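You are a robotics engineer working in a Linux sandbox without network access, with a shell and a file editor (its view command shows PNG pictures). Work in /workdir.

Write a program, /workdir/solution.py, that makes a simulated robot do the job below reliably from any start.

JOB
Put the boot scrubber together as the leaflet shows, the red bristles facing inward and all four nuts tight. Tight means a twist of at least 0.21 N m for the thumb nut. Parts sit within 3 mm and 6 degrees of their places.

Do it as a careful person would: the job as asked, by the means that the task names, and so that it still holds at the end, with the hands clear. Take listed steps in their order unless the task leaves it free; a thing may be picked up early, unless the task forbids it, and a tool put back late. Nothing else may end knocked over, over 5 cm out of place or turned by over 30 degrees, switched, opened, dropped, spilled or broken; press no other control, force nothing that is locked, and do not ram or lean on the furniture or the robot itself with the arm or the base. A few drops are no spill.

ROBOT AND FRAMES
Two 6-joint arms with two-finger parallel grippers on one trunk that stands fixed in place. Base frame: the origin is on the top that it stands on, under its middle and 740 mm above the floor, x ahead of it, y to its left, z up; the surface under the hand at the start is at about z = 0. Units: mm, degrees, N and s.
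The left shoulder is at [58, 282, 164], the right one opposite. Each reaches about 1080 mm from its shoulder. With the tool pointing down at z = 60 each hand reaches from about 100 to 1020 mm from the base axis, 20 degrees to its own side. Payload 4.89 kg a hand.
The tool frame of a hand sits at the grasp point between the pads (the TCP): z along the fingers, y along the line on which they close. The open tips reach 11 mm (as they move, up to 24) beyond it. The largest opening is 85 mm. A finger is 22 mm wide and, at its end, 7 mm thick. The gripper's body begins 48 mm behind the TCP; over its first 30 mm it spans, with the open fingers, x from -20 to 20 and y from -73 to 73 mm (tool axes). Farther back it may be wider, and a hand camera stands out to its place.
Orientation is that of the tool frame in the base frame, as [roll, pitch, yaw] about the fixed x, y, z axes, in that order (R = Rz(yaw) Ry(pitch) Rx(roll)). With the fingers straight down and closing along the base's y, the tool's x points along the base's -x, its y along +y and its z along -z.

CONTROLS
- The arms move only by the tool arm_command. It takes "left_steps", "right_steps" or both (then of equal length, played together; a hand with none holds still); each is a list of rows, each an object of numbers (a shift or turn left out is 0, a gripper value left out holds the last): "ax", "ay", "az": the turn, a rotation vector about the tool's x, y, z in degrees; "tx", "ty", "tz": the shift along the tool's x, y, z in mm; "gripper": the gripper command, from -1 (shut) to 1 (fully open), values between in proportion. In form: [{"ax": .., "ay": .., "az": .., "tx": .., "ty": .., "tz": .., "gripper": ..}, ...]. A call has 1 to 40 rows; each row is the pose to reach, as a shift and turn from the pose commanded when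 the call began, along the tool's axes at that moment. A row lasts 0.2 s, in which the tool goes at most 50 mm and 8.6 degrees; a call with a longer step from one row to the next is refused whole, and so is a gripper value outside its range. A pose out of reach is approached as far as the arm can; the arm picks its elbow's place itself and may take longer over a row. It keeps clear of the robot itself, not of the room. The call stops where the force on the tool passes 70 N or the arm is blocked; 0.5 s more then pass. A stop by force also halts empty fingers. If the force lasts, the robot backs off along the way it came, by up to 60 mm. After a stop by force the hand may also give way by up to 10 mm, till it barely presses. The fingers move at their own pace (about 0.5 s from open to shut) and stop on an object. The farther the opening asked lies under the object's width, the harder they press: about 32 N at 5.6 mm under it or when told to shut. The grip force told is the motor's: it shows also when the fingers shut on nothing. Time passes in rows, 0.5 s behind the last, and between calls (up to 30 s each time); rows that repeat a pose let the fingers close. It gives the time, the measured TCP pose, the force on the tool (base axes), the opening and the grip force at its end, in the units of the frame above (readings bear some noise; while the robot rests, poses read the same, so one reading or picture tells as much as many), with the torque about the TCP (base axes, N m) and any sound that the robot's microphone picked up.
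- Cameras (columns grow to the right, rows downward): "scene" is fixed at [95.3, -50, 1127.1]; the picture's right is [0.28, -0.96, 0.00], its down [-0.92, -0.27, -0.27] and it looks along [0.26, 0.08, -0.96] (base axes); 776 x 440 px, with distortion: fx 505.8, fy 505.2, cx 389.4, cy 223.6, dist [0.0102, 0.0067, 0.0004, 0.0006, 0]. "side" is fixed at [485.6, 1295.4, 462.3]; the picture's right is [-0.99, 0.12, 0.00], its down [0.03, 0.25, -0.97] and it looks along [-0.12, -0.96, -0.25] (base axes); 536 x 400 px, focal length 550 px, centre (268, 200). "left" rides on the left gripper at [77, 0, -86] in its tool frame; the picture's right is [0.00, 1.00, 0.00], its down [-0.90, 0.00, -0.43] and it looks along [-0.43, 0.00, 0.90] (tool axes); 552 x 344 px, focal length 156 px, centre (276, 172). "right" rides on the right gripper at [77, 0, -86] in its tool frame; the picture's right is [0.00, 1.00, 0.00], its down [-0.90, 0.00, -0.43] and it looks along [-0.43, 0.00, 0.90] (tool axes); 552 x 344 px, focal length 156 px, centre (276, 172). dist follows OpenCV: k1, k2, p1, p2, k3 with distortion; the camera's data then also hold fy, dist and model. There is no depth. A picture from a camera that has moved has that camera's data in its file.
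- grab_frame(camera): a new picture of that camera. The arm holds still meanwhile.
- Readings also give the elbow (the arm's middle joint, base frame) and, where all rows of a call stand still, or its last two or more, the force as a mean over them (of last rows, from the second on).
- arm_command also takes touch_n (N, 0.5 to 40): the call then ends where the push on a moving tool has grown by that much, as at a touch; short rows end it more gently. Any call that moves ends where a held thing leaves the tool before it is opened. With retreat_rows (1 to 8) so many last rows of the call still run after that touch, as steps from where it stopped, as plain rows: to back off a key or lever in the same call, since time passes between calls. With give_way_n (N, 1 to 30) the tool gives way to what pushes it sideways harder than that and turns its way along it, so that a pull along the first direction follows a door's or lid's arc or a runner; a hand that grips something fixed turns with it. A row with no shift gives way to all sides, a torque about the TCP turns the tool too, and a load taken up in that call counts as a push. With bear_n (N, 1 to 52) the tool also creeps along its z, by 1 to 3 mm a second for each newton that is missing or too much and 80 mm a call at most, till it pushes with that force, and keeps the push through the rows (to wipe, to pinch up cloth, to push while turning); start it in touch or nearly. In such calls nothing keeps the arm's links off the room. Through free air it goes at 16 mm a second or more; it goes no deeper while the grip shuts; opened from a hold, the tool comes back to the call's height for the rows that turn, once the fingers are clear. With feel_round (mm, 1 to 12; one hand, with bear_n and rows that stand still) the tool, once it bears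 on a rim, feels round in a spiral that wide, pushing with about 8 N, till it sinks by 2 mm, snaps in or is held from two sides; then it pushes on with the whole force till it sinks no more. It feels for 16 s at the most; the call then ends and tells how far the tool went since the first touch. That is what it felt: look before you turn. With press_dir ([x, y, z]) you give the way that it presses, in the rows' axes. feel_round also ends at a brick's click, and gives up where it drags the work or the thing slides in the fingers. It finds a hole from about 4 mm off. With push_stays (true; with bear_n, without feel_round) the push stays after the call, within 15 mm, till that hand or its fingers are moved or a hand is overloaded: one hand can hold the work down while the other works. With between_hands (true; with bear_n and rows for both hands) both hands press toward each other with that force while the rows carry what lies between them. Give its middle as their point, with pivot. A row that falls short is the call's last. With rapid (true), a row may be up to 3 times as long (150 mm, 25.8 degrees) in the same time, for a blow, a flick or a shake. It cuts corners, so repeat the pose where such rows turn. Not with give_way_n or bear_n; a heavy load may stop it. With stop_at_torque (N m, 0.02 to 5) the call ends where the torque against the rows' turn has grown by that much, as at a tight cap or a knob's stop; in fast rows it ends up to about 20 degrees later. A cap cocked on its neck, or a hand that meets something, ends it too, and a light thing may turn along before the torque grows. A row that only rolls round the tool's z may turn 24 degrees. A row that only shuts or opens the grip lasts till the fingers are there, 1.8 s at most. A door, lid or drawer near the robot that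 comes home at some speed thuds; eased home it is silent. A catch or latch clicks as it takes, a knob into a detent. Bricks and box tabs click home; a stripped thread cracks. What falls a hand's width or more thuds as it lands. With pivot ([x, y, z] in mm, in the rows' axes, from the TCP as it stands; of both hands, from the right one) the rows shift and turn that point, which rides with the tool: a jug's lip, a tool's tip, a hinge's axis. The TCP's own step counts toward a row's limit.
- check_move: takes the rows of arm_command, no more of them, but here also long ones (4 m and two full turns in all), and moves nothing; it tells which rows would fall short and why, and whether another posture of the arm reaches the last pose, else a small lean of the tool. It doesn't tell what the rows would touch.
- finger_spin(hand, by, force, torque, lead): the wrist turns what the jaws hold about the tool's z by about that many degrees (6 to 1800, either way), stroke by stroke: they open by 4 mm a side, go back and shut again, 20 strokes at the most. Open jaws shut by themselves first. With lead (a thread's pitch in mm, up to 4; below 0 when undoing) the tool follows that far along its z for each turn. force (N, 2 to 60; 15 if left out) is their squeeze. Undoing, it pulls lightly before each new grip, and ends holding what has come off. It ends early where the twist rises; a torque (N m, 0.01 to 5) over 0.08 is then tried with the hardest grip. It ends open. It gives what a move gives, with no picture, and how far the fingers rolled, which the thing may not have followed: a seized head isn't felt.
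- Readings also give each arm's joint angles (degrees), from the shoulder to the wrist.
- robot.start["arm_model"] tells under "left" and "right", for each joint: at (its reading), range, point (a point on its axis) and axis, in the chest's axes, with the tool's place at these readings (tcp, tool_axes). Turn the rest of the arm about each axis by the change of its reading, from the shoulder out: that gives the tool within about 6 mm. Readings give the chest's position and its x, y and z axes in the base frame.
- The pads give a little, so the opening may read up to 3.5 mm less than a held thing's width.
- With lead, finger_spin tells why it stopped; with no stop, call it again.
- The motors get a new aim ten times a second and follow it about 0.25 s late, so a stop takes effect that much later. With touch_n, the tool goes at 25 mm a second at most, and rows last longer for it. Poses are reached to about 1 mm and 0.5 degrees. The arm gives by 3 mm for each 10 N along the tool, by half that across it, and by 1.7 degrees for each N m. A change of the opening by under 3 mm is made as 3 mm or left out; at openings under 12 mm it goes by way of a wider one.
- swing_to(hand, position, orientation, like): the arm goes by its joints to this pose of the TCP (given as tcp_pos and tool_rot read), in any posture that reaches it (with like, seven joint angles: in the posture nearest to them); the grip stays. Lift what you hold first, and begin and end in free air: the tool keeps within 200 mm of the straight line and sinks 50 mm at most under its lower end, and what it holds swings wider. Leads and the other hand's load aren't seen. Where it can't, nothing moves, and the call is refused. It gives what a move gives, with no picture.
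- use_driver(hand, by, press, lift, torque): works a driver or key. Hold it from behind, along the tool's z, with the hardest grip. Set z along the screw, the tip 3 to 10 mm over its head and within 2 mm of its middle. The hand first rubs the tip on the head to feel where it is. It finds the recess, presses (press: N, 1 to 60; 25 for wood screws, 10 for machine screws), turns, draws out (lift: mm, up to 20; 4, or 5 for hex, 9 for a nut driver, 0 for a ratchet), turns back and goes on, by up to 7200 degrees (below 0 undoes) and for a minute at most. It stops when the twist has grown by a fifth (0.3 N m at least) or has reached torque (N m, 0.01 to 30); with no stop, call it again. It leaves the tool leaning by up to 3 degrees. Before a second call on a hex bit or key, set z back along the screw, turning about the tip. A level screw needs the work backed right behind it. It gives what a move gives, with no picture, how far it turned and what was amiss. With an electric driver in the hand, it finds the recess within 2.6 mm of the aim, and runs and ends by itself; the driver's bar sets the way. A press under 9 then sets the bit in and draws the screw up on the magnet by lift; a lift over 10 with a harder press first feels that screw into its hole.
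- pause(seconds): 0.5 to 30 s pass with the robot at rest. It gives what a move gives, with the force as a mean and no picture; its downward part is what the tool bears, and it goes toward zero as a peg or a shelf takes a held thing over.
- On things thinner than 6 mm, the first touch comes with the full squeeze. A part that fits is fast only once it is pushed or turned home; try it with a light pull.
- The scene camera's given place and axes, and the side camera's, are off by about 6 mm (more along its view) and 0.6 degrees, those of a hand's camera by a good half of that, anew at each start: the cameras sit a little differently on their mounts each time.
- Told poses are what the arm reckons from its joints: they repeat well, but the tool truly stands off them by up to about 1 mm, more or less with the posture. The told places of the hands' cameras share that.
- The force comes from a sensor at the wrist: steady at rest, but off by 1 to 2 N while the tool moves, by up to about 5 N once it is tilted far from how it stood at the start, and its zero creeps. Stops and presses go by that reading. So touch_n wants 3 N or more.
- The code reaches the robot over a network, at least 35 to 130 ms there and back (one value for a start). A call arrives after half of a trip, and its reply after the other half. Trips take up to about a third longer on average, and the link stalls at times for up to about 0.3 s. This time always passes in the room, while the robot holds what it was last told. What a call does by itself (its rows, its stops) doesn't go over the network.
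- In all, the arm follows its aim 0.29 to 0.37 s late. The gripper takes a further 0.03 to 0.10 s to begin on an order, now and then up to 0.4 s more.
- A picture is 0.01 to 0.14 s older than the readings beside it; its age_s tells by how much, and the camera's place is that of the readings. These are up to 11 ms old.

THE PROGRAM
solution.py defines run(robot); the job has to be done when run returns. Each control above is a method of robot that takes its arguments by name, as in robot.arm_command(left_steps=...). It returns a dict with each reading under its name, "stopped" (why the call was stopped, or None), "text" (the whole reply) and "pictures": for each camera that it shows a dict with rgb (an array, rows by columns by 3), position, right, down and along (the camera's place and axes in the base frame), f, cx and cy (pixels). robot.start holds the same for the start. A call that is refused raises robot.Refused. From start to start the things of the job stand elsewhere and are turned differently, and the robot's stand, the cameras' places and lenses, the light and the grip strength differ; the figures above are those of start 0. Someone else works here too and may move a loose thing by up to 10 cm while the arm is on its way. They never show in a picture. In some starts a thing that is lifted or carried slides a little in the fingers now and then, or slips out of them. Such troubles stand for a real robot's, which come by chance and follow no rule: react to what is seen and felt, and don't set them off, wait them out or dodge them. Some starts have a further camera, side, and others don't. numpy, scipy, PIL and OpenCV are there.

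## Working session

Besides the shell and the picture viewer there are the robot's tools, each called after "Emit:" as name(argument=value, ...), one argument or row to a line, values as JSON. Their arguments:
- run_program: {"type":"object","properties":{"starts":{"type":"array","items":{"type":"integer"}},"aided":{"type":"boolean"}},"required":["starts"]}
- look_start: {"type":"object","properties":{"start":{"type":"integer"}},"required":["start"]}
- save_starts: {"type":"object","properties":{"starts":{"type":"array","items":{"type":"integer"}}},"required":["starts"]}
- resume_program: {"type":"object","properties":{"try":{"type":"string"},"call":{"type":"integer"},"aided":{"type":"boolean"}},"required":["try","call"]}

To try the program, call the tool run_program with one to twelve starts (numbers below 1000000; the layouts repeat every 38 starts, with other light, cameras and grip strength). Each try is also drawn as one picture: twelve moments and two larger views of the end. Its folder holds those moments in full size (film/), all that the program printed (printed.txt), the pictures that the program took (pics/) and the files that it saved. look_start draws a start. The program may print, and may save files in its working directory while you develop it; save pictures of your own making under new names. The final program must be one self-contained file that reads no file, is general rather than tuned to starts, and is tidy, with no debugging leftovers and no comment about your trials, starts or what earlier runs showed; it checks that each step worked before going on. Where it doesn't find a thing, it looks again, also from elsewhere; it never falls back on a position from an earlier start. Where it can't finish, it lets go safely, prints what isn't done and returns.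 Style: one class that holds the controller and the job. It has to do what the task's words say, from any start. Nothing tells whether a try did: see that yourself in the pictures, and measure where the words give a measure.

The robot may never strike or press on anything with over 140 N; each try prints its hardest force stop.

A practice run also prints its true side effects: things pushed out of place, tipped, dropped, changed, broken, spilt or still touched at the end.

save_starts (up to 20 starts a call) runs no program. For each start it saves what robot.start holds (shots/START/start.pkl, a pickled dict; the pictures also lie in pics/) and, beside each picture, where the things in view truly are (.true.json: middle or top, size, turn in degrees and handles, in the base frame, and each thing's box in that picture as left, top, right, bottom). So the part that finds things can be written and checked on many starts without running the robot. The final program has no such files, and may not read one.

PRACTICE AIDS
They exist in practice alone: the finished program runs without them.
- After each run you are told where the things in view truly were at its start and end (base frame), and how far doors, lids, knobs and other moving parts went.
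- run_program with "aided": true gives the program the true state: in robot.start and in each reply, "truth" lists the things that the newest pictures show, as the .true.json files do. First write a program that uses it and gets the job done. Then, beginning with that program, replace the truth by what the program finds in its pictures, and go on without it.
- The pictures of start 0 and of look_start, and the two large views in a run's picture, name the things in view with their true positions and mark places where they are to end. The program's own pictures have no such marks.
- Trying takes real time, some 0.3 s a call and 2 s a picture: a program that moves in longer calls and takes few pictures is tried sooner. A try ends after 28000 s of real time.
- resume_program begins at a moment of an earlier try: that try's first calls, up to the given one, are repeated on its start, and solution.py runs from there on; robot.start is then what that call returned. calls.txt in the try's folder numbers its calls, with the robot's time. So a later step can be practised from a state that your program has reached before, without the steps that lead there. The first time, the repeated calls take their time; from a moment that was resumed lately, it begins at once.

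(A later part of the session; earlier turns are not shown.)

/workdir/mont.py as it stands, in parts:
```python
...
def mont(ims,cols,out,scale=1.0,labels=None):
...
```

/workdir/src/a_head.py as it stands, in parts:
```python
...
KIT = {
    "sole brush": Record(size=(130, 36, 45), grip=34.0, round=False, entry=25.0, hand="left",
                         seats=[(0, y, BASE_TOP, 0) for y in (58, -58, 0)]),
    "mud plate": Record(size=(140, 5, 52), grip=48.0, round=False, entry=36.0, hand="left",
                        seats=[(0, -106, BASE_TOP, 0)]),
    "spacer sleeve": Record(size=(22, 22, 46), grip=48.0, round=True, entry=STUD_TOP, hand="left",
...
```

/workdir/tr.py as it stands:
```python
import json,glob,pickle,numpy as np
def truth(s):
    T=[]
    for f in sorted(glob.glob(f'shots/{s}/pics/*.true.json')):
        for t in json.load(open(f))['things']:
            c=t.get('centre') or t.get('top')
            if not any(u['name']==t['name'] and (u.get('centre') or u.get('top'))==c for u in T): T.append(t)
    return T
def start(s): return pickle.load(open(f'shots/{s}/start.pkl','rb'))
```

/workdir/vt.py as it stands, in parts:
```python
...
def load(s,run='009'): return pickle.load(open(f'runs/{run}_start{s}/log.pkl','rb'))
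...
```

```bash
cd /workdir && cat src/b2_find.py
```

```text
def resting(kind, roll=0.0, period=360, extra=()):
    """One way in which a thing can lie on a level surface; its pose is given from the point under its middle."""
    model = MODELS[kind] + list(extra)
    corners = corners_of(placed(model, frame(roll=roll)))
    low, high = corners.min(0), corners.max(0)
    return Record(kind=kind, model=model, pose=frame(*-(low + high)[:2] / 2, -low[2], roll=roll), size=high - low,
                  period=period, upright=roll == 0, cell=np.clip(norm(high - low) / 45, 1.6, 6), stencils=[])


RESTS = [resting("base"), resting("sole brush", 0, 180), resting("sole brush", 95), resting("sole brush", 180, 180),
         resting("mud plate", 0, 180, placed(MODELS["holder"], frame(z=-HOLDER_FLOOR))), resting("mud plate", 90),
         resting("spacer sleeve", 0, 1), resting("spacer sleeve", 90, 180),
         resting("side brush"), resting("side brush", 90, 180), resting("thumb nut", 0, 1), resting("thumb nut", 90, 180)]


def stencils(rest):
    """How the thing looks on the bench from straight above, for each of its turns."""
    if not rest.stencils:
        reach = int(norm(rest.size[:2]) / 2 / rest.cell) + 4
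        cells = np.dstack(np.meshgrid(*[np.arange(-reach, reach + 1)] * 2))
        above = Record(told=frame(z=1e4, roll=180), mount=np.zeros(6), focal=1e4 / rest.cell, centre=reach,
                       rays=np.dstack([cells * rest.cell / 1e4, np.ones(cells.shape[:2])]))
        for yaw in range(0, rest.period, 12):
            depth, faces = cast(above, placed(rest.model, frame(yaw=yaw) @ rest.pose))
            zone = grown(np.isfinite(depth), 3)
            pattern = blurred(COLOURS[faces // 3], 0.8)
            pattern = (pattern - (COLOURS[0] if rest.size[0] > 100 else pattern[zone].mean(0))) * zone[..., None]
            rest.stencils.append((yaw, pattern / np.linalg.norm(pattern), zone.astype(np.float32)))
    return rest.stencils


def sample(view, image, points):
    """What the image shows at a grid of points, 0 where they are out of sight."""
    pixels = project(view, points).astype(np.float32)
    return cv2.remap((image.T * view.valid.T).T.astype(np.float32), pixels, None, cv2.INTER_LINEAR)


def guesses(view, news, rest, middle, radius, floor, count):
    """The poses at which the picture, laid flat, looks most like the thing."""
    steps = np.arange(-radius - rest.size[0] / 2, radius + rest.size[0] / 2, rest.cell)
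    height = floor + rest.size[2] * (1 if rest.period == 1 else 0.1 if rest.kind == "base" else 0.5)
    grid = np.dstack([*np.meshgrid(middle[0] + steps, middle[1] - steps), np.full((len(steps),) * 2, height)])
    flat = sample(view, news, grid)
    energy = (flat ** 2).sum(-1) + 0.002
    scores = np.array([cv2.matchTemplate(np.pad(flat, [(len(zone) // 2,) * 2] * 2 + [(0, 0)]), pattern, cv2.TM_CCORR)
                       / np.sqrt(cv2.filter2D(energy, -1, zone)) for _, pattern, zone in stencils(rest)])
    best = scores.max(0) * (norm(grid[..., :2] - middle[:2]) < radius) * on_bench(grid)
    peaks = np.argwhere((best == ndimage.maximum_filter(best, 15)) & (best > 0.2))
    for row, column in sorted(peaks, key=lambda peak: -best[tuple(peak)])[:count]:
        yaw = rest.stencils[scores[:, row, column].argmax()][0]
        for turn in range(0, rest.period, 90 if rest.kind == "base" else 180):
            yield frame(*grid[row, column, :2], floor, yaw + turn) @ rest.pose


def on_bench(points):
    return (np.abs(points[..., :2] - BENCH_MIDDLE) < BENCH_HALF).all(-1)


def find_things(view, rests, scene, middle, radius, floors=(0.0,), count=6):
    """The things that the view shows round the middle, apart from the known scene; the surest come first."""
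    depth, faces = cast(view, scene)
    news = view.image - COLOURS[0]
    news[np.isfinite(depth) & (norm(blurred(view.image - COLOURS[faces // 3], 1.5)) < 0.3)] = 0
    found = []
    for rest, floor in itertools.product(rests, floors):
        for pose in guesses(view, news, rest, middle, radius, floor, count):
            pose = align([view], rest.model, pose, sliding(pose, rest.period > 1), scene,
                         (4, 3, 3, 2, 1.4, 1, 1) if rest.size[0] > 100 else (2, 1.4, 1, 1, 1))
            score = likeness(view, placed(rest.model, pose), scene)
            if score > FAINT:
                found.append(Record(kind=rest.kind, rest=rest, pose=pose, score=score,
                                    cover=np.isfinite(cast(view, placed(rest.model, pose))[0])))
    kept = []
    for thing in sorted(found, key=lambda thing: -thing.score - 0.05 * np.log(thing.cover.sum())):
        if all((thing.cover & other.cover).sum() < 0.4 * min(thing.cover.sum(), other.cover.sum()) for other in kept):
            kept.append(thing)
    return kept


def find_leaflet(views):
    """The frame of the leaning leaflet's lower edge: where its blank border is brightest against the bench."""
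    width = LEAFLET_SIZE[0] / 2
    rim = [((0, y, 0), (0, 0, 1)) for y in np.linspace(-width + 12, width - 12, 10)]
    rim += [((0, side * width, z), (0, -side, 0)) for side in (-1, 1) for z in range(15, 200, 40)]
    rim, inward = np.array(rim, float).transpose(1, 0, 2)
    places = np.array(list(itertools.product(range(340, 680, 4), range(-340, 340, 5), [0])))
    best = (0.0, None)
    for yaw in range(-10, 11, 2):
        inner, outer = (places[:, None] + apply(frame(yaw=yaw, pitch=LEAFLET_LEAN), rim + by * inward) for by in (5, -6))
        steps, seen = 0, 0
        for view in views:
            inside, outside = (sample(view, view.image[..., 0], points) for points in (inner, outer))
            both = np.minimum(inside, outside) > 0.25
            steps, seen = steps + both * np.clip(inside - outside, -0.15, 0.15) / 0.15, seen + both
        scores = (steps / (seen + 0.3)).mean(1)
        best = max(best, (scores.max(), frame(*places[scores.argmax()], yaw)), key=lambda pair: pair[0])
    return best


def imprint(view, solids, tool):
    """Points on and just round the solids, in the tool frame, and how they look."""
    match = compare(view, solids, [], 1.0)
    every = np.s_[::len(match.points) // 1500 + 1]
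    points = apply(camera_of(view), match.points[every])
    return Record(points=apply(np.linalg.inv(tool), points), looks=sample(view, detail(view), points[None])[0])


def detail(view):
    return blurred(view.image, 0.9) - 0.8 * blurred(view.image, 4)


def slip(view, before, tool, is_round):
    """The move in the tool frame that a held thing has made since its imprint was taken, and how sure that is."""
    image, best = detail(view), np.array([0.0, 7.0, 0.0])
    for step, spans in ((1.5, (2, 10, 6)), (0.5, (3, 4, 3))):
        spans = np.multiply(spans, [not is_round, 1, not is_round])
        tries = best + step * np.array(list(itertools.product(*[range(-n, n + 1) for n in spans])))
        moves = [frame(x, 0, z + 12, pitch=pitch) @ frame(z=-12) for x, z, pitch in tries]
        looks = sample(view, image, np.array([apply(tool @ move, before.points) for move in moves]))
        now, then = (unit((a - a.mean(-2, keepdims=True)).reshape(-1, before.looks.size)) for a in (looks, before.looks))
        scores = now @ then[0] - np.abs(tries) @ [0.008, 0.002, 0.008]
        best = tries[scores.argmax()]
    return moves[scores.argmax()], scores.max()
```

```bash
cd /workdir && cat src/c_class.py src/d_plan.py
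```

```text
class BootScrubberJob:
    def __init__(self, robot):
        self.robot = robot
        self.reading = dict(robot.start)
        self.state = {hand: self.measured_state(hand) for hand in SIDE}
        self.opening = {hand: WIDE_OPEN for hand in SIDE}
        self.load = {hand: None for hand in SIDE}
        self.mount = {hand: np.zeros(6) for hand in SIDE}
        self.base = self.leaflet = self.holder = None
        self.loose = []
        self.fitted = []

    # ---------------------------------------------------------------- driving the arms

    def call(self, control, **arguments):
        reply = getattr(self.robot, control)(**arguments)
        self.reading.update(reply)
        return reply

    def measured_state(self, hand):
        axes = Rotation.from_euler("xyz", self.reading[hand + "_tool_rot"], degrees=True).as_matrix()
        angles = Rotation.from_matrix(axes * [-1, 1, -1]).as_euler("ZYX", degrees=True) * [1, -1, 1]
        joints = self.reading[hand + "_joint angles"]
        unwound = SIDE[hand] * (joints[6] - joints[0])
        angles[0] = unwound + wrap(angles[0] - unwound)
        return np.r_[self.reading[hand + "_tcp_pos"], angles]

    def width(self, hand):
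        return self.reading[hand + "_gripper_width"]

    def rows(self, hand, states):
        start, axes = self.state[hand], tool_axes(self.state[hand])
        shifts = (states[:, :3] - start[:3]) @ axes
        turns = Rotation.from_matrix(axes.T @ tool_axes(states)).as_rotvec(degrees=True)
        return [dict(zip(("tx", "ty", "tz", "ax", "ay", "az"), row)) for row in np.c_[shifts, turns].tolist()]

    def move(self, hand, *waypoints, step=45.0, opening=None, **options):
        """Goes straight from waypoint to waypoint; tells whether the last one was reached."""
        states = sampled([self.state[hand], *waypoints], step, 8.0)
        while len(states):
            turned = np.abs(states[:40, 3:] - self.state[hand][3:]).sum(1) > 170
            count = turned.argmax() if turned.any() else len(turned)
            batch, states = states[:count], states[count:]
            rows = self.rows(hand, batch)
            if opening is not None:
                rows[0]["gripper"] = 2 * opening / WIDE_OPEN - 1
                self.opening[hand] = opening
            reply = self.call("arm_command", **{hand + "_steps": rows}, **options)
            reached = self.measured_state(hand)
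            if reply["stopped"] or np.abs(reached - batch[-1]).max() > 3.5:
                line = sampled([self.state[hand], *batch], 0.1, 0.1)
                nearest = line[norm(line - reached).argmin()]
                self.state[hand] = nearest if "row's line" in str(reply["stopped"]) else reached
                return False
            self.state[hand] = batch[-1]
        return True

    def grip(self, hand, opening):
        self.opening[hand] = opening
        self.call("arm_command", **{hand + "_steps": [{"gripper": 2 * opening / WIDE_OPEN - 1}]})

    # ---------------------------------------------------------------- planning

    def arm_room(self, hand, states, opening):
        """By how much each state keeps clear of the joints' ends and of the robot itself."""
        arm = arm_links(hand, states)
        half = opening / 2
        balls = [(0, 0, z, 44) for z in (-90, -130, -170)] + [(0, 0, -255, 34), (86, 0, -100, 11)]
        balls += [(0, side * y, z, 17) for side in (-1, 1) for y, z in ((half - 1, 2), (half + 11, -28), (half / 2 + 36, -67))]
        balls = np.array(balls, float)
        points = list(arm.tcp + np.einsum("nij,kj->kni", arm.axes, balls[:, :3]))
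        points += [arm.knee, arm.knee - 145 * arm.inward]
        radii = np.r_[balls[:, 3], 47, 54][:, None]
        gaps = [(segment_distance(np.array(points), a, b) - radii).min(0) - r for a, b, r in arm.trunk]
        return np.minimum(np.min(gaps, axis=0) - 15, 2 * arm.slack)

    def obstacles(self, skip=None):
        """Boxes (frame of the underside, size, round or not) around everything on the bench."""
        boxes = [(part.pose, KIT[part.kind].size, KIT[part.kind].round) for part in self.loose if part is not skip]
        if self.base is not None:
            boxes += [(self.base @ frame(*seat), KIT[kind].size, KIT[kind].round) for kind, seat in self.fitted]
            boxes += [(self.base @ frame(x, y), (9, 9, STUD_TOP), True) for x, y in STUDS]
            boxes += [(self.base @ frame(y=-20.5), (250, 225, BASE_TOP), False),
                      (self.base @ frame(y=-106), (152, 17, 36), False)]
        if self.holder is not None:
            boxes += [(self.holder, (160, 40, HOLDER_FLOOR), False), (self.holder, (152, 16, 24), False)]
        if self.leaflet is not None:
            boxes += [(self.leaflet @ frame(pitch=LEAFLET_LEAN), (12, LEAFLET_SIZE[0] + 10, LEAFLET_SIZE[1]), False),
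                      (self.leaflet @ frame(x=135), (110, LEAFLET_SIZE[0], 150), False),
                      (frame(x=self.leaflet[0, 3] + 395), (400, 4000, 1500), False)]
        return boxes

    def hand_room(self, states, opening, load=None, skip=None):
        """By how much the hand and its load keep clear of the things, and their lowest point."""
        balls = hand_balls(opening)
        if load is not None:
            length, width, _ = KIT[load.kind].size
            underside = [(x, y, 5) for x in np.linspace(5 - length / 2, length / 2 - 5, length // 10)
                         for y in np.linspace(-width / 2, width / 2, width // 12 + 2)]
            balls = np.r_[balls, np.c_[apply(load.held, underside), np.full(len(underside), 5)]]
        points = states[:, :3] + np.einsum("nij,kj->kni", tool_axes(states), balls[:, :3])
        room = np.full(len(states), 100.0)
        for pose, size, is_round in self.obstacles(skip):
            half = np.array(size) / 2
            local = (points - pose[:3, 3]) @ pose[:3, :3] - half * UP
            beyond = np.abs(local) - half
            if is_round:
                beyond = np.stack([norm(local[..., :2]) - half[0], beyond[..., 2]], -1)
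            gaps = norm(np.maximum(beyond, 0)) + np.minimum(beyond.max(-1), 0)
            room = np.minimum(room, (gaps - balls[:, 3:]).min(0))
        return room, (points[..., 2] - balls[:, 3:]).min(0)

    def route(self, hand, goal, opening):
        """The shortest of some simple ways to the goal that passes over the things, or None."""
        start = self.state[hand]
        hubs = [None] + [mirrored([x, y, 0, 0, 0, 0], hand) for x, y in ((330, 200), (380, 420), (230, 130), (300, 650))]
        ways = [[start, goal]]
        for height, hub, rise, sink in itertools.product((0, 130, 160, 195, 260, 330), hubs, (1, 0), (1, 0)):
            height = height or max(start[2], goal[2])
            way = [start] + [raised(start, max(height - start[2], 0))] * rise
            if hub is not None:
                way.append(np.r_[hub[:2], height, (start[3] + goal[3]) / 2, 0, 0])
            ways.append(way + [raised(goal, max(height - goal[2], 0))] * sink + [goal])
        ways.sort(key=lambda way: sum(max(norm(d[:3]), 5.6 * np.abs(d[3:]).sum()) + 0.2 * norm(d[:3])
                                      for d in np.diff(way, axis=0)))
        low_way = None
        for way in ways:
            states = np.r_[[start], sampled(way, 10.0, 5.0)]
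            room = self.arm_room(hand, states, opening)
            if room.min() < min(8, room[0] - 1, room[-1] - 1):
                continue
            room, lowest = self.hand_room(states, opening, self.load[hand])
            away = [norm((states - end)[:, :2]) + np.abs(states - end)[:, 3:].sum(1) for end in (start, goal)]
            spare = np.minimum(min(room[0] - 1, 3) + 0.25 * away[0], min(room[-1] - 1, 3) + 0.25 * away[1])
            climb = np.minimum(lowest[0] + 3 * away[0], lowest[-1] + 3 * away[1]) - 1
            if (room < np.minimum(spare, 18)).any() or (lowest < np.minimum(climb, OVER_PARTS)).any():
                continue
            if norm((goal - start)[:2]) < 130 or (lowest >= np.minimum(climb, OVER_STUDS)).all():
                return way[1:]
            low_way = low_way or way[1:]
        return low_way

    def travel(self, hand, goal, opening=None):
        """Takes the hand to the goal with the other one out of the way; tells whether it got there."""
        other = "left" if hand == "right" else "right"
        if self.state[other][1] * SIDE[other] < PARK[1] - 30 and goal[1] * SIDE[hand] < PARK[1]:
            self.travel(other, mirrored(PARK, other))
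        way = self.route(hand, goal, max(self.width(hand), opening or 0))
        return way is not None and all(self.move(hand, state, opening=opening) for state in way
                                       if state is goal or norm(state - self.state[hand]) > 0.1)

    def grasp_states(self, pose, kind, leans, slides=(0,)):
        """Tool states that hold a part standing at the pose, with the pads at the same place on it."""
        spec = KIT[kind]
        pad = tip_reach(spec.size[1]) - 10
        headings = wrap(yaw_of(pose)) + np.arange(-540, 541, 15 if spec.round else 180)
        states = np.array([np.r_[apply(pose, [slide, 0, spec.grip - pad + 7 * np.sin(np.radians(abs(lean)))]), heading, lean, 0]
                           for heading in headings[np.abs(headings) < 290] for lean in leans for slide in slides])
        return backed(states, pad)

    def rate_grasps(self, hand, part, states):
        """A merit for each way to take the part (below 0: not possible) and the opening to come with."""
        width = KIT[part.kind].size[1]
        merit, openings = np.full(len(states), -1.0), np.zeros(len(states))
        for spare in (18, 12, 8):
            opening = width + spare
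            approach = [backed(states, by) for by in (0, 20, 45, 75)]
            arm = np.min([self.arm_room(hand, s, opening) for s in approach], axis=0)
            keep = np.flatnonzero(arm > 0)
            if not len(keep):
                continue
            room = np.min([self.hand_room(s[keep], opening, skip=part)[0] for s in approach], axis=0)
            lowest = self.hand_room(states[keep], opening, skip=part)[1]
            value = 50 + 3 * np.minimum(room, 7) + 0.3 * np.minimum(room, 25) + np.minimum(arm[keep], 15) + 0.7 * spare
            value[(room < 1) | (lowest < 1)] = -1
            better = value > merit[keep]
            merit[keep[better]], openings[keep[better]] = value[better], opening
        return merit, openings

    def seat_states(self, hand, kind, seat, held):
        """The upright tool states that put a part, held like this, into the seat; the best come first."""
        spec = KIT[kind]
        target = self.base @ frame(*seat)
        facing = yaw_of(tool_frame(np.zeros(6)) @ held)
        period = 15 if spec.round else 360 if kind == "side brush" else 180
        headings = wrap(yaw_of(target) - facing) + np.arange(-360, 361, period)
        states = np.zeros((len(headings), 6))
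        states[:, 3] = headings
        states[:, :3] = target[:3, 3] - tool_axes(states) @ held[:3, 3]
        opening = spec.size[1] + 7
        above = raised(states, spec.entry + 15 - seat[2])
        arm = np.minimum(self.arm_room(hand, states, opening), self.arm_room(hand, above, opening))
        room = np.minimum(self.hand_room(states, opening)[0], self.hand_room(above, opening)[0])
        merit = 3 * np.minimum(room, 10) + np.minimum(arm, 25) - np.abs(headings - self.state[hand][3]) / 30
        return [states[i] for i in np.argsort(-merit) if arm[i] > 0 and room[i] > -3]

    def in_reach(self, hand, state, opening):
        """Asks the controller whether it would follow the way to this grasp."""
        way = self.route(hand, backed(state, 75), opening)
        if way is None:
            return False
        rows = self.rows(hand, sampled([self.state[hand], *way, state], 150.0, 45.0))
        return "would fall short" not in self.robot.check_move(**{hand + "_steps": rows})["text"]

    def plan_grasp(self, hand, part, seat, confirm=True):
        """A grasp that serves to fit the part; failing that, a leaning one that serves to set it aside."""
        spec = KIT[part.kind]
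        states = self.grasp_states(part.pose, part.kind, [0])
        merit, openings = self.rate_grasps(hand, part, states)
        direct = np.array([value > 0 and (spec.round or bool(
            self.seat_states(hand, part.kind, seat, np.linalg.inv(tool_frame(state)) @ part.pose)))
            for state, value in zip(states, merit)])
        merit[direct] += 100
        if confirm or not direct.any():
            leans = range(-50, 51, 10)
            more = self.grasp_states(part.pose, part.kind, leans, (0,) if spec.round else (0, -20, 20, -40, 40))
            more_merit, more_openings = self.rate_grasps(hand, part, more)
            more_merit *= 1 - np.abs(more[:, 4]) / 160 - norm(more[:, :2] - part.pose[:2, 3]) / 800
            states, merit, openings = np.r_[states, more], np.r_[merit, more_merit], np.r_[openings, more_openings]
            direct = np.r_[direct, np.zeros(len(more), bool)]
        order = np.argsort(np.abs(states[:, 3] - self.state[hand][3]) / 30 - merit)
        refused = []
        for i in order[merit[order] > 0]:
            if len(refused) > 12 or any(norm(states[i] - state) < 9 for state in refused):
                continue
            if not confirm or self.in_reach(hand, states[i], openings[i]):
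                return Record(state=states[i], opening=openings[i], direct=direct[i], merit=merit[i])
            refused.append(states[i])
        return None

    def viewpoints(self, hand, point, heights, offsets, heading, headings=None):
        """Upright states from which the camera has the point in clear view; the best come first.

        The camera is one of the heights above the point, which lies one of the offsets toward the fingers.
        """
        headings = heading + np.arange(-360, 361, 15) if headings is None else headings
        options = np.array(list(itertools.product(range(len(heights)), range(len(offsets)), headings)))
        states = np.zeros((len(options), 6))
        states[:, 3] = options[:, 2]
        axes = tool_axes(states)
        height, offset = (np.take(values, options[:, i].astype(int)) for i, values in enumerate((heights, offsets)))
        eye = point + height[:, None] * UP + offset[:, None] * axes[..., 0]
        states[:, :3] = eye - axes @ CAMERA
        room, lowest = self.hand_room(states, WIDE_OPEN)
        good = (self.arm_room(hand, states, WIDE_OPEN) > 10) & (room > 15) & (lowest > 66)
        sight = np.linspace(point, eye, 8) * [1, SIDE[hand], 1]
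        for a, b, radius in arm_links(hand, states).trunk:
            good &= segment_distance(sight[1:], a, b).min(0) > radius + 12
        cost = 60 * options[:, 0] + 45 * options[:, 1] + np.abs(options[:, 2] - heading)
        return [states[i] for i in np.argsort(cost) if good[i]]

    def look_from(self, hand, states):
        """A picture from the first of the states that the hand gets to, or None."""
        for state in states[:6]:
            if self.travel(hand, state, WIDE_OPEN):
                return self.look(hand)
        return None
```

```bash
cd /workdir && cat src/e_job0.py src/z_dev0.py
```

```text
    def look(self, hand, tag=''):
        r=self.call('grab_frame',camera=hand)
        LOG.append(dict(tag=self.tag,hand=hand,pic=r['pictures'][hand],truth=r.get('truth'),state=self.measured_state(hand),width=self.width(hand),load=self.load[hand] and dict(vars(self.load[hand])),fitted=list(self.fitted)))
        return r
    def notice(self,r):
        for t in r['truth']:
            k=t['name']
            if 'base' in k: self.base=true_pose(t)
            if k=='leaflet': self.leaflet=true_pose(t)
            if k=='slotted holder': self.holder=true_pose(t)
            if k=='mud plate' and self.holder is None: self.holder=true_pose(t)@frame(z=-6)
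            if k in KIT and t['foot_top_z'][0]<8:
                p=true_pose(t); self.loose=[q for q in self.loose if norm(q.pose[:2,3]-p[:2,3])>15]+[Record(kind=k,pose=p,tilt=t['tilt'],seen=len(LOG))]
    def inhand(self,hand,tag):
        self.tag=tag; r=self.look(hand); T=tool_frame(self.measured_state(hand)); L=self.load[hand]
        c=[t for t in r['truth'] if t['name']==L.kind]; e=apply(T@L.held,[0,0,KIT[L.kind].size[2]/2])
        if not c: log('LOST',tag,L.kind); return None
        t=min(c,key=lambda t:norm(t['centre']-e)); d=(t['centre']-e)
        log('SLID' if norm(d)>1.8 or t['tilt']>1 else 'held',tag,L.kind,(d@T[:3,:3]).round(1),'tilt',t['tilt'],t['foot_top_z'],'w',self.width(hand),self.reading[hand+'_grip_force'])
        return d if norm(d)<20 else None
    def aside(self,hand):
        L=self.load[hand]; s=self.state[hand]; best=[]
        for x in range(200,520,30):
            for y in range(150,700,30):
                g=mirrored([x,y,0,0,0,0],hand); st=np.array([[*g[:2]+70*np.array(d),20,0,0,0] for d in ((0,0),(1,0),(-1,0),(0,1),(0,-1))])
                if norm(g[:2]-SHOULDER[:2]*[1,SIDE[hand]])>300: best.append((-min(self.hand_room(st,60)[0].min(),15)*20+norm(g[:2]-s[:2]),tuple(g)))
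        g=np.array(min(best)[1]); g[2]=L.z; g[3:]=s[3:]
        while self.arm_room(hand,g[None],40)[0]<5: g[3]*=.9
        self.travel(hand,raised(g,62))
        if self.inhand(hand,'aside') is None: return
        self.move(hand,raised(g,12)); self.move(hand,raised(g,-4),step=4,touch_n=5); self.grip(hand,KIT[L.kind].size[1]+16); self.load[hand]=None; self.move(hand,backed(self.state[hand],75))
    def fit(self,kind,seat):
        spec=KIT[kind]; hand=spec.hand
        for attempt in range(4):
            self.load[hand]=None
            c=[(self.plan_grasp(hand,p,seat,False),p) for p in self.loose if p.kind==kind and p.tilt<3]; c=[x for x in c if x[0]]
            if not c: log('NONE',kind); return
            g,part=max(c,key=lambda x:x[0].merit)
            self.tag='inspect '+kind
            top=apply(part.pose,[0,0,spec.size[2]])
            r=self.look_from(hand,self.viewpoints(hand,top,(130,170,220),(40,0,77,120) if spec.round else (77,40,0,120),g.state[3]))
            if r is None: log('NOVIEW',kind,top); r=self.look(hand)
            self.notice(r)
            old=part; c=[p for p in self.loose if p.kind==kind and p.seen==len(LOG)]
            self.loose=[p for p in self.loose if p is not old]
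            if not c: log('GONE',kind); continue
            part=min(c,key=lambda p:norm(p.pose[:2,3]-top[:2]))
            if norm(part.pose[:2,3]-top[:2])>3: log('MOVED',kind,top,part.pose[:3,3])
            g=self.plan_grasp(hand,part,seat)
            if g is None: log('NOGRASP',kind); continue
            log('grasp',kind,g.state.round(),g.opening,g.direct,self.reading['time'])
            if not(self.travel(hand,backed(g.state,75),g.opening) and self.move(hand,backed(g.state,40)) and self.move(hand,g.state,step=5,touch_n=8)):
                log('APPROACH FAILED'); self.move(hand,backed(g.state,75)); continue
            self.grip(hand,0); self.load[hand]=L=Record(kind=kind,held=np.linalg.inv(tool_frame(g.state))@part.pose,z=g.state[2]-part.pose[2,3])
            d=self.inhand(hand,'shut')
            if d is None: self.grip(hand,g.opening)
            self.move(hand,backed(raised(g.state,10),60))
            if self.inhand(hand,'lifted') is None: self.notice(self.reading); continue
            self.loose=[p for p in self.loose if p is not part]
            if not g.direct: self.aside(hand); self.tag='after'; self.notice(self.look(hand)); continue
            S=self.seat_states(hand,kind,seat,L.held)[0]; over=raised(S,spec.entry+15-seat[2])
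            if not self.travel(hand,over): log('TRAVEL FAILED',kind)
            d=self.inhand(hand,'over')
            if d is None: self.tag='lost';self.notice(self.look_from(hand,[np.r_[(self.state[hand][:2]+g.state[:2])/2,300,self.state[hand][3:]],raised(self.state[hand],80)]) or self.reading); continue
            if norm(d)>1.8: S[:3]-=d; self.move(hand,raised(S,spec.entry+10-seat[2]))
            self.move(hand,raised(S,-4),step=4,touch_n=6)
            e=self.measured_state(hand)[2]-S[2]-NUT_RUN*(kind=='thumb nut'); log('seat' if abs(e)<2 else 'HIGH',kind,round(e,1),self.reading[hand+'_force'])
            if e>2:
                r=self.call('arm_command',**{hand+'_steps':[{}]*3},bear_n=10,feel_round=4); log(r['text'].split('chest axes')[-1]); self.state[hand]=self.measured_state(hand)
                self.move(hand,np.r_[self.state[hand][:2],S[2]-4,S[3:]],step=4,touch_n=6); log('after feel',(self.measured_state(hand)-S).round(1))
            self.inhand(hand,'down')
            self.grip(hand,spec.size[1]+7); self.load[hand]=None; self.fitted.append((kind,seat))
            self.move(hand,raised(self.state[hand],45 if kind!='spacer sleeve' else 90)); self.tag='done '+kind; self.look(hand)
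            return
    def run(self):
        self.notice(self.reading)
        self.tag='survey'
        for hand in SIDE: self.move(hand,np.r_[mirrored(PARK,hand)[:2],max(300,self.state[hand][2]),mirrored(PARK,hand)[3:]])
        self.notice(self.call('grab_frame',camera='scene'))
        if self.leaflet is None: self.leaflet=frame(apply(self.base,[[x,y,0] for x in(-125,125) for y in(-133,92)])[:,0].max()+15,self.base[1,3]-70); log('guess leaflet')
        for hand in ('right','left'):
            self.tag='survey'
            for p in ([350,620,260,-90,0,0],[380,370,260,-90,0,0],[330,100,260,-90,0,0]):
                r=self.look_from(hand,[mirrored(p,hand),mirrored(raised(p,60),hand)])
                if r: self.notice(r)
                else: log('NO SURVEY',p)
            self.tag='stud'
            for (x,y),psi in zip(STUDS,(-170,-90,-10,70)):
                if not self.look_from(hand,self.viewpoints(hand,apply(self.base,[x,y,STUD_TOP]),(120,150),(0,),psi*SIDE[hand])): log('NO STUD VIEW')
        for kind,spec in KIT.items():
            for seat in spec.seats: self.fit(kind,seat)
import pickle,traceback
LOG=[];ERR=[]
np.set_printoptions(suppress=True,linewidth=200,precision=1)
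def log(*a):
    with open('dev.txt','a') as f: print(len(LOG),*a,file=f)
def true_pose(t):
    k=t['name']; c=t['centre']
    if 'base' in k: return frame(c[0],c[1],0,t['yaw'])@frame(y=20.5)
    if k=='leaflet': return frame(c[0],c[1],0,t['yaw']+90)@frame(x=-96)
    return frame(c[0],c[1],t['foot_top_z'][0],t['yaw']-90*(k=='side brush'))
class Dev(BootScrubberJob):
    def move(self,hand,*w,**k):
        ok=super().move(hand,*w,**k); e=self.measured_state(hand)-self.state[hand]
        ERR.append((hand,ok,e))
        if not ok and 'touch_n' not in k: log('SHORT',self.reading['stopped'],(self.measured_state(hand)-w[-1]).round(1),w[-1])
        x=[l for l in self.reading['text'].split('\n') if not l.startswith(('left','right','chest','time','stopped in','stops so far'))]
        if 'passed its limit' in str(self.reading['stopped']): raise RuntimeError('force')
        if x: log('TEXT',x)
        return ok
def run(robot):
    try: Dev(robot).run()
    except Exception: log('CRASH',traceback.format_exc())
    pickle.dump(LOG,open('log.pkl','wb')); pickle.dump(ERR,open('err.pkl','wb'))
```

```bash
cd /workdir && cat vt.py && cat mock.py && cat ev.py && cat mont.py && cat t10.py | head -60
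```

```text
import os
os.environ['OPENBLAS_NUM_THREADS']='1'
exec(open('src/a_head.py').read()+open('src/b_vision.py').read()+open('src/b2_find.py').read())
import pickle,time,sys
from mont import mont
cv2.setNumThreads(1)
np.set_printoptions(suppress=True,linewidth=200,precision=2)
def true_pose(t):
    k=t['name']; c=t['centre']
    if 'base' in k: return frame(c[0],c[1],0,t['yaw'])@frame(y=20.5)
    if k=='leaflet': return frame(c[0],c[1],0,t['yaw']+90)@frame(x=-96)
    return frame(c[0],c[1],t['foot_top_z'][0],t['yaw']-90*(k=='side brush'))
def load(s,run='009'): return pickle.load(open(f'runs/{run}_start{s}/log.pkl','rb'))
def first(L,name):
    return next((true_pose(t) for e in L for t in e['truth'] if name in t['name']),None)
def mk(e,mount,scene=(),body=[]): return make_view(e['pic'],mount,tool_frame(e['state']),e['width'],arm_solids(e['hand'],e['state'])+arm_solids(*[(h,mirrored(PARK,h)) for h in SIDE if h!=e['hand']][0]),scene)
INV=np.linalg.inv(CHANNELS)
def show(im): return np.clip(im@INV*120,0,255).astype(np.uint8)[...,::-1].copy()
def pair(m,k=1):
    z=np.where(m.zone,1,.5)[...,None]
    return cv2.resize(np.hstack([show(m.seen*z),show(m.drawn*z),show((m.seen-m.drawn)*m.zone[...,None]*2+COLOURS[0])]),None,fx=k,fy=k,interpolation=cv2.INTER_NEAREST)
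# kinematic stand-in for the robot, to catch plain errors before a real try
import sys,os,time
src=open('solution.py').read(); from tr import *
s=int(sys.argv[1]); T=truth(s); st=start(s); st['truth']=T
os.chdir('/tmp'); open('dev.txt','w'); exec(src)
class M:
    Refused=KeyError
    def __init__(m): m.start=st; m.r=dict(st); m.held=None
    def arm_command(m,left_steps=None,right_steps=None,**k):
        h='left' if left_steps else 'right'; rows=left_steps or right_steps; r=rows[-1]; assert len(rows)<=40
        R=Rotation.from_euler('xyz',m.r[h+'_tool_rot'],degrees=True); d=R.apply([r.get(a,0) for a in('tx','ty','tz')])
        if k.get('touch_n',9)<7: d[2]+=4
        m.r[h+'_tcp_pos']=m.r[h+'_tcp_pos']+d; prev=R; j=list(m.r[h+'_joint angles'])
        for q in rows:
            R2=R*Rotation.from_rotvec([q.get(a,0) for a in('ax','ay','az')],degrees=True); j[6]+=SIDE[h]*wrap(R2.as_euler('xyz',degrees=True)[2]-prev.as_euler('xyz',degrees=True)[2]); assert (R2*prev.inv()).magnitude()<.15; prev=R2
        m.r[h+'_joint angles']=j; m.r[h+'_tool_rot']=R2.as_euler('xyz',degrees=True); m.r['time']+=.6+.2*len(rows)
        if m.held: m.held['centre']=m.held['centre']+d; m.held['foot_top_z']=m.held['foot_top_z']+d[2]
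        if 'gripper' in rows[0]:
            m.r[h+'_gripper_width']=(rows[0]['gripper']+1)*42.5; m.held=min([t for t in T if t['name'] in KIT],key=lambda t:norm(t['centre']-m.r[h+'_tcp_pos'])) if rows[0]['gripper']==-1 else None
            if m.held: m.r[h+'_gripper_width']=KIT[m.held['name']].size[1]
        return dict(m.r)
    def grab_frame(m,camera): return dict(pictures=st['pictures'],truth=T)
    def check_move(m,**k): assert len(list(k.values())[0])<=40; return dict(text='')
t0=time.time();m=M();run(m);print(s,'cpu',time.time()-t0,'sim',m.r['time'],len(LOG),[l for l in open('dev.txt') if 'NO' in l or 'FAIL' in l or 'SHORT' in l])
import sys,re
for s in sys.argv[2:]:
    print('==',s); last=None; n=0
    for l in open(f'runs/{sys.argv[1]}_start{s}/dev.txt'):
        o=None
        if 'SLID' in l:
            v=[float(x) for x in re.search(r'\[(.*?)\]',l).group(1).split()]
            if max(map(abs,v))>3.5 and ' down ' not in l: o=l
        elif re.search('MOVED|LOST|NO[A-Z ]|FAILED|GONE|thud',l): o=l
        elif 'SHORT' in l: o=l.replace('the commanded pose is now the measured one','').replace('stopped in row','')
        elif 'leant' in l: o=l.split("',")[0]
        if o:
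            k=o.split()[:2]
            if k!=last and n<22: print(' '.join(o.split())[:150]); n+=1
            last=k
import sys,cv2,numpy as np
def mont(ims,cols,out,scale=1.0,labels=None):
    ims=[cv2.imread(i) if isinstance(i,str) else i for i in ims]
    ims=[cv2.resize(i,None,fx=scale,fy=scale,interpolation=cv2.INTER_AREA if scale<1 else cv2.INTER_CUBIC) for i in ims]
    h=max(i.shape[0] for i in ims);w=max(i.shape[1] for i in ims)
    rows=(len(ims)+cols-1)//cols
    M=np.zeros((rows*h,cols*w,3),np.uint8)
    for k,i in enumerate(ims):
        if i.ndim==2: i=np.dstack([i]*3)
        M[k//cols*h:k//cols*h+i.shape[0],k%cols*w:k%cols*w+i.shape[1]]=i
        if labels: cv2.putText(M,str(labels[k]),(k%cols*w+3,k//cols*h+15),0,0.5,(0,255,255),1)
    cv2.imwrite(out,M)
if __name__=='__main__':
    mont(sys.argv[4:],int(sys.argv[2]),sys.argv[1],float(sys.argv[3]),[a[-28:] for a in sys.argv[4:]])
exec(open('vt.py').read())
from multiprocessing import Pool
C=pickle.load(open('cal9.pkl','rb'))
def one(s):
    L=load(s); B=first(L,'base'); F=first(L,'leaflet'); o=[]; sc=placed(MODELS['leaflet'],F@frame(pitch=27))+placed(MODELS['base'],B)
    for i,e in enumerate(L):
        if e['tag']!='survey': continue
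        h=e['hand']; m=C[s][0][h] if s in C and abs(C[s][0][h]).max()<12 else np.zeros(6)
        t0=time.time(); v=mk(e,m,sc); eye=v.told[:2,3]
        r=find_things(v,[r for r in RESTS[1:] if r.upright],sc,eye,340); T=[t for t in e['truth'] if t['name'] in KIT]; used=[]
        for p in r:
            c=[t for t in T if t['name']==p.kind and norm(t['centre'][:2]-p.pose[:2,3])<15]
            if c: used.append(c[0]); o.append(('hit',p.kind,p.score,s,i,norm(c[0]['centre'][:2]-p.pose[:2,3]),abs(wrap(yaw_of(p.pose)-yaw_of(true_pose(c[0])),p.rest.period))))
            else: o.append(('false',p.kind,p.score,s,i,*project(v,p.pose[:3,3])))
        for t in T:
            if t not in used and norm(t['centre'][:2]-eye)<330:
                m=compare(v,placed(MODELS[t['name']],true_pose(t)),sc,1)
                if m and m.shown>.9 and project(v,t['centre'])[1]>15: o.append(('miss',t['name'],0,s,i,*project(v,t['centre'])))
        o.append(('time','',time.time()-t0))
    return o
R=sum(Pool(2).map(one,range(38,50)),[]); pickle.dump(R,open('/tmp/R.pkl','wb'))
print('time',np.mean([r[2] for r in R if r[0]=='time']))
for k in KIT:
    a=np.array([r[2:] for r in R if r[:2]==('hit',k)]); print(k,len(a),'score',np.percentile(a[:,0],[0,5,25,50]),'err',np.percentile(a[:,3],[50,100]),np.percentile(a[:,4],[50,95,100]),'false',np.sort([r[2] for r in R if r[:2]==('false',k)])[::-1][:12],'miss',len([r for r in R if r[:2]==('miss',k)]))
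X=[r for r in R if r[0]=='miss'][:24]+sorted([r for r in R if r[0]=='false'],key=lambda r:-r[2])[:24]; ims=[]; Ls={}
for r in X:
    if r[3] not in Ls: Ls[r[3]]=load(r[3])[:16]
    ims.append(cv2.getRectSubPix(Ls[r[3]][r[4]]['pic']['rgb'],(60,60),(r[5],r[6]))[...,::-1].copy())
mont(ims,12,'v/a.png',2,[f'{r[0][0]} {r[1][:3]} {r[2]:.2f}' for r in X])
```

View /workdir/start0/pics/000_scene.png

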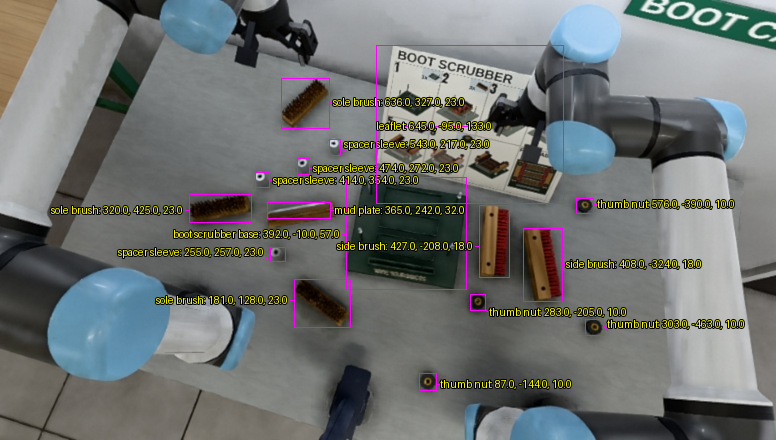

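```bash
cd /workdir && cat t8.py; cat t9.py; cat t11.py; cat t12.py; ls runs/009_start38; python -c "
import json;print(json.dumps(json.load(open('shots/0/pics/000_scene.true.json')))[:2500])"
```

```text
exec(open('vt.py').read())
from multiprocessing import Pool
import collections
def one(s):
    L=load(s); B=first(L,'base'); sc=placed(MODELS['leaflet'],first(L,'leaflet')@frame(pitch=27)); M={}; P={}; col=[]; acc=[]
    def colours(v,k,p):
        d,f=cast(v,placed(MODELS[k],p)); ok=np.isfinite(d)&v.valid
        for u in np.unique(f[ok]):
            m=~grown(~(ok&(f==u)),1)
            if m.sum()>8: col.append(((k,list(MATERIALS)[u//3],int(u%3==2)),v.image[m].mean(0)@INV))
    for h in SIDE:
        m=M[h]=np.zeros(6); V=[mk(e,m,sc+placed(MODELS['base'],B)) for e in L if e['hand']==h and e['tag']=='stud']
        P[h]=align(V,MODELS['base'],B,sliding(B),sc,(4,3,2,1.4,1,1,1),m)
        for v in V: colours(v,'base',P[h])
    for e in L:
        if e['tag'].startswith('inspect'):
            k=e['tag'][8:]; v=mk(e,M[e['hand']],sc+placed(MODELS['base'],B)); c=[t for t in e['truth'] if t['name']==k]
            if not c: continue
            t=min(c,key=lambda t:norm(t['centre'][:2]-(e['state'][:2]+v.told[:2,3])/2)); T=true_pose(t)
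            if t['tilt']>1: continue
            mod=MODELS[k]+(placed(MODELS['holder'],frame(z=-6)) if k=='mud plate' else [])
            p=T@frame(3,-2,0,3); p=align([v],mod,p,sliding(p,not KIT[k].round),sc); d=np.linalg.inv(T)@p
            colours(v,k,p)
            acc.append((k,*((p[:3,3]-T[:3,3])@tool_axes(e['state']))[:2],d[1,3],yaw_of(d)*(not KIT[k].round),likeness(v,placed(mod,p),sc)))
    return M,P,col,acc
S=[s for s in range(38,50) if s!=48]
R=Pool(2).map(one,S); pickle.dump({s:r[:2] for s,r in zip(S,R)},open('cal9.pkl','wb'))
m=np.array([r[0][h] for r in R for h in SIDE]); print('mount',m.mean(0),m.std(0))
d=np.array([[*(r[1]['left']-r[1]['right'])[:2,3],wrap(yaw_of(r[1]['left'])-yaw_of(r[1]['right']))] for r in R]); print('L-R',d.mean(0),d.std(0))
C=collections.defaultdict(list)
for r in R:
    for k,c in r[2]: C[k].append(c)
if len(sys.argv)>1:
  for k in sorted(C,key=lambda k:k[1]):
    c=np.array(C[k]); g=c.sum(1); print(k,len(c),np.median(c,0),np.percentile(g/np.median(g),[0,100]),(c/g[:,None]).std(0))
for k in KIT:
    a=np.array([x[1:] for r in R for x in r[3] if x[0]==k]); print(k,len(a),'med',np.median(a,0),'mad',1.48*np.median(abs(a-np.median(a,0)),0),'max',abs(a).max(0),'minlike',np.sort(a[:,-1])[:3])
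for s,r in zip(S,R):
    a=[np.median([x[1:3] for x in r[3] if KIT[x[0]].hand==h],0) for h in SIDE]
    print(s,r[0]['left'],r[0]['right'],'L-R',(r[1]['left']-r[1]['right'])[:2,3],*a)
exec(open('vt.py').read())
from multiprocessing import Pool
from tr import *
def one(s):
    st=start(s); F=[true_pose(t) for t in truth(s) if t['name']=='leaflet']
    S={h:np.r_[st[h+'_tcp_pos'],0,0,0] for h in SIDE}; body=sum([arm_solids(h,S[h]) for h in SIDE],[])
    V=[make_view(st['pictures'][h],np.zeros(6),tool_frame(S[h]),85,body,[]) for h in SIDE]
    sc,f=find_leaflet(V)
    return f"{s}:"+(f"{(f-F[0])[:2,3].round().astype(int)} {yaw_of(f)-yaw_of(F[0]):.0f}" if F else f"?{f[:2,3]}")+f" {sc:.2f}",np.r_[S['left'][:3],S['right'][:3]]
R=Pool(2).map(one,range(38)); print(' | '.join(r[0] for r in R)); a=np.array([r[1] for r in R]); print(a.min(0),a.max(0))
exec(open('vt.py').read())
from multiprocessing import Pool
C=pickle.load(open('cal9.pkl','rb'))
def one(s):
    L=load(s); o=[]
    for i,e in enumerate(L):
        if e['tag'] not in('shut','over','down','aside') or e['width']<2: continue
        h=e['hand']; B=C[s][1][h]; k=e['load']['kind']
        v=mk(e,C[s][0][h],placed(MODELS['base'],B)); T=tool_frame(e['state']); held=e['load']['held']; mid=[0,0,KIT[k].size[2]/2]
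        if e['tag']=='shut': im=imprint(v,placed(MODELS[k],T@held),T); m=np.eye(4)
        else: m,l=slip(v,im,T,KIT[k].round)
        c=apply(T@m@held,mid); t=min([t for t in e['truth'] if t['name']==k],key=lambda t:norm(t['centre']-c)); d=((c-t['centre'])@T[:3,:3])[[0,2]]
        if e['tag']=='shut': d0=d
        else: o.append((k,e['tag'],s,i,*(d-d0),np.degrees(np.arccos(min(1,(T@m@held)[2,2])))-t['tilt'],l))
    return o
R=sum(Pool(2).map(one,(38,39,41,44,43,40,47,49,45,46)),[])
for k in KIT:
  for tag in('over','down','aside'):
    a=np.array([r[2:] for r in R if r[:2]==(k,tag)])
    if len(a): b=a[:,2:]; print(k,tag,len(a),'sd',b.std(0)[:3],'like',np.sort(b[:,3])[:2],np.median(b[:,3]).round(2),'bad',a[abs(b[:,:3]).max(1)>2.2].round(1).tolist())
exec(open('vt.py').read())
from multiprocessing import Pool
C=pickle.load(open('cal9.pkl','rb'))
def one(s):
    L=load(s); F=first(L,'leaflet'); o=[]
    for i,e in enumerate(L):
        if not e['tag'].startswith('done'): continue
        h=e['hand']; B=C[s][1][h]; k,seat=e['fitted'][-1]; leaf=placed(MODELS['leaflet'],F@frame(pitch=27))
        asm=MODELS['base']+sum([placed(MODELS[a],frame(*b)) for a,b in e['fitted'][:-1]],[]); sc=leaf+placed(asm,B)
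        v=mk(e,C[s][0][h],sc); P=B@frame(*seat)@frame(z=7.5*(k=='thumb nut'))
        p=align([v],MODELS[k],P,sliding(P,not KIT[k].round),sc,(2,1.4,1,1)); q=align([v],MODELS[k],P,np.eye(6)[[2]],sc,(2,1.4,1,1))
        asm+=placed(MODELS[k],np.linalg.inv(B)@P); b=align([v],asm,B,sliding(B),leaf,(3,2,1.4))
        o.append((k,likeness(v,placed(MODELS[k],p),sc),norm((p-P)[:3,3]),(q-P)[2,3],norm((b-B)[:3,3]),abs(wrap(yaw_of(b)-yaw_of(B))),likeness(v,placed(asm,b),leaf)))
    return o
R=sum(Pool(2).map(one,(39,41,44,43,40,49)),[])
for k in KIT:
    a=np.array([r[1:] for r in R if r[0]==k]); print(k,*np.percentile(a,[0,10,50,100],axis=0).T)
calls.txt
dev.txt
err.pkl
film
film.png
log.pkl
pics
printed.txt
solution.py
{"time_s": 0.0, "things": [{"name": "boot scrubber base", "centre": [392.0, -10.0, 57.0], "size": [250.0, 225.0, 114.0], "yaw": -83.0, "tilt": 0, "foot_top_z": [0.0, 114.0], "box": [346, 177, 466, 289]}, {"name": "sole brush", "centre": [181.0, 128.0, 23.0], "size": [130.0, 36.0, 45.0], "yaw": -109.0, "tilt": 0, "foot_top_z": [0.0, 45.0], "box": [294, 279, 350, 327]}, {"name": "sole brush", "centre": [636.0, 327.0, 23.0], "size": [130.0, 36.0, 45.0], "yaw": 155.0, "tilt": 0, "foot_top_z": [0.0, 45.0], "box": [281, 78, 329, 128]}, {"name": "sole brush", "centre": [320.0, 425.0, 23.0], "size": [130.0, 36.0, 45.0], "yaw": 118.0, "tilt": 0, "foot_top_z": [0.0, 45.0], "box": [189, 194, 251, 222]}, {"name": "mud plate", "centre": [365.0, 242.0, 32.0], "size": [140.0, 5.0, 52.0], "yaw": -63.0, "tilt": 0, "foot_top_z": [6.0, 58.0], "box": [267, 202, 330, 218]}, {"name": "side brush", "centre": [427.0, -208.0, 18.0], "size": [54.0, 160.0, 36.0], "yaw": -80.0, "tilt": 0, "foot_top_z": [0.0, 36.0], "box": [479, 205, 509, 277]}, {"name": "side brush", "centre": [408.0, -324.0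, 18.0], "size": [54.0, 160.0, 36.0], "yaw": -68.0, "tilt": 0, "foot_top_z": [0.0, 36.0], "box": [523, 228, 562, 301]}, {"name": "spacer sleeve", "centre": [543.0, 217.0, 23.0], "size": [22.0, 22.0, 46.0], "yaw": 104.0, "tilt": 0, "foot_top_z": [0.0, 46.0], "box": [329, 139, 340, 155]}, {"name": "spacer sleeve", "centre": [474.0, 272.0, 23.0], "size": [22.0, 22.0, 46.0], "yaw": -42.0, "tilt": 0, "foot_top_z": [0.0, 46.0], "box": [297, 158, 309, 174]}, {"name": "spacer sleeve", "centre": [414.0, 354.0, 23.0], "size": [22.0, 22.0, 46.0], "yaw": -66.0, "tilt": 0, "foot_top_z": [0.0, 46.0], "box": [255, 172, 269, 187]}, {"name": "spacer sleeve", "centre": [255.0, 257.0, 23.0], "size": [22.0, 22.0, 46.0], "yaw": -134.0, "tilt": 0, "foot_top_z": [0.0, 46.0], "box": [270, 247, 285, 261]}, {"name": "thumb nut", "centre": [87.0, -144.0, 10.0], "size": [33.0, 33.0, 19.0], "yaw": 69.0, "tilt": 0, "foot_top_z": [0.0, 19.0], "box": [419, 373, 436, 390]}, {"name": "thumb nut", "centre": [576.0, -390.0, 10.0], "size": [33.0, 33.0, 19.0], "yaw": 50.0, "tilt": 0, "foot_top_z": [0.0, 19.0], "box": [576, 198, 593, 213]}, {"name": "thumb nut", "centre": [283.0, -205.0, 10.0], "size": [33.0, 33.0, 19.0], "yaw": -177.0, "tilt": 0, "foot_top_z": [0.0, 19.0], "box": [470, 294, 485, 310]}, {"name": "thumb nut", "centre": [303.0, -463.0, 10.0], "size": [33.0, 33.0, 19.0], "yaw": -107.0, "tilt": 0, "foot_top_z": [0.0, 19.0]
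```

```bash
cd /workdir && cat > /tmp/a.py <<'E'
exec(open('vt.py').read())
ims=[];lab=[]
for s,ii in ((42,(59,60,61,62)),(45,(57,58)),(47,(15,16,17))):
    L=load(s)
    for i in ii:
        e=L[i]; ims.append(e['pic']['rgb'][...,::-1].copy()); lab.append(f"{s}:{i} {e['tag']}")
        print(s,i,e['tag'],e['state'].round(),e['width'],[(t['name'],t['centre'],t['yaw'],t['tilt'],t['foot_top_z']) for t in e['truth'] if t['tilt']>5 and t['name'] in KIT])
mont(ims,3,'v/a.png',1,lab)
E
python /tmp/a.py; head -30 runs/009_start38/calls.txt | cut -c1-200; cat runs/009_start38/printed.txt | head; cat tr.py
```

```text
42 59 inspect spacer sleeve [270. 267.  90.  92.   0.   0.] 84.8 [('spacer sleeve', [220.0, -105.0, 70.0], 77.0, 70, [48.0, 93.0])]
42 60 shut [271. 230.  48.  92.  -0.   0.] 21.2 [('spacer sleeve', [220.0, -105.0, 70.0], 77.0, 70, [48.0, 93.0])]
42 61 lifted [271. 231. 118.  92.  -0.   0.] 0.0 [('spacer sleeve', [220.0, -105.0, 70.0], 77.0, 70, [48.0, 93.0]), ('spacer sleeve', [234.0, 221.0, 10.0], 110.0, 90, [-4.0, 24.0])]
42 62 inspect spacer sleeve [307. 240.  90.  17.  -0.   0.] 85.2 [('spacer sleeve', [220.0, -105.0, 70.0], 77.0, 70, [48.0, 93.0]), ('spacer sleeve', [234.0, 221.0, 10.0], 110.0, 90, [-4.0, 25.0])]
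45 57 done spacer sleeve [ 458. -212.  156.  -96.    0.    0.] 29.5 [('spacer sleeve', [439.0, 393.0, 10.0], -83.0, 90, [-4.0, 25.0])]
45 58 inspect spacer sleeve [512. 401.  91.   6.  -0.   0.] 85.0 [('spacer sleeve', [439.0, 393.0, 10.0], -83.0, 90, [-4.0, 25.0])]
47 15 shut [514. 394.  34.  12.   0.  -0.] 36.0 []
47 16 lifted [514. 394. 104.  12.   0.  -0.] 0.0 [('sole brush', [514.0, 422.0, 19.0], -179.0, 96, [-1.0, 39.0])]
47 17 inspect sole brush [316. 223.  89.  83.  -0.   0.] 85.2 [('sole brush', [514.0, 422.0, 18.0], -179.0, 95, [-2.0, 38.0])]
1 3.0 s arm_command
2 6.2 s arm_command
3 6.2 s grab_frame
4 7.9 s arm_command
5 8.0 s grab_frame
6 10.2 s arm_command
7 10.2 s grab_frame
8 12.4 s arm_command
9 12.6 s grab_frame
10 15.4 s arm_command
11 15.5 s grab_frame
12 18.3 s arm_command
13 18.4 s grab_frame
14 21.2 s arm_command
15 21.3 s grab_frame
16 24.1 s arm_command
17 24.2 s grab_frame
18 25.8 s arm_command
19 25.9 s grab_frame
20 30.1 s arm_command
21 32.1 s arm_command
22 32.2 s grab_frame
23 34.4 s arm_command
24 34.5 s grab_frame
25 37.3 s arm_command
26 37.4 s grab_frame
27 40.2 s arm_command
28 40.3 s grab_frame
29 43.1 s arm_command
30 43.2 s grab_frame
import json,glob,pickle,numpy as np
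def truth(s):
    T=[]
    for f in sorted(glob.glob(f'shots/{s}/pics/*.true.json')):
        for t in json.load(open(f))['things']:
            c=t.get('centre') or t.get('top')
            if not any(u['name']==t['name'] and (u.get('centre') or u.get('top'))==c for u in T): T.append(t)
    return T
def start(s): return pickle.load(open(f'shots/{s}/start.pkl','rb'))
```

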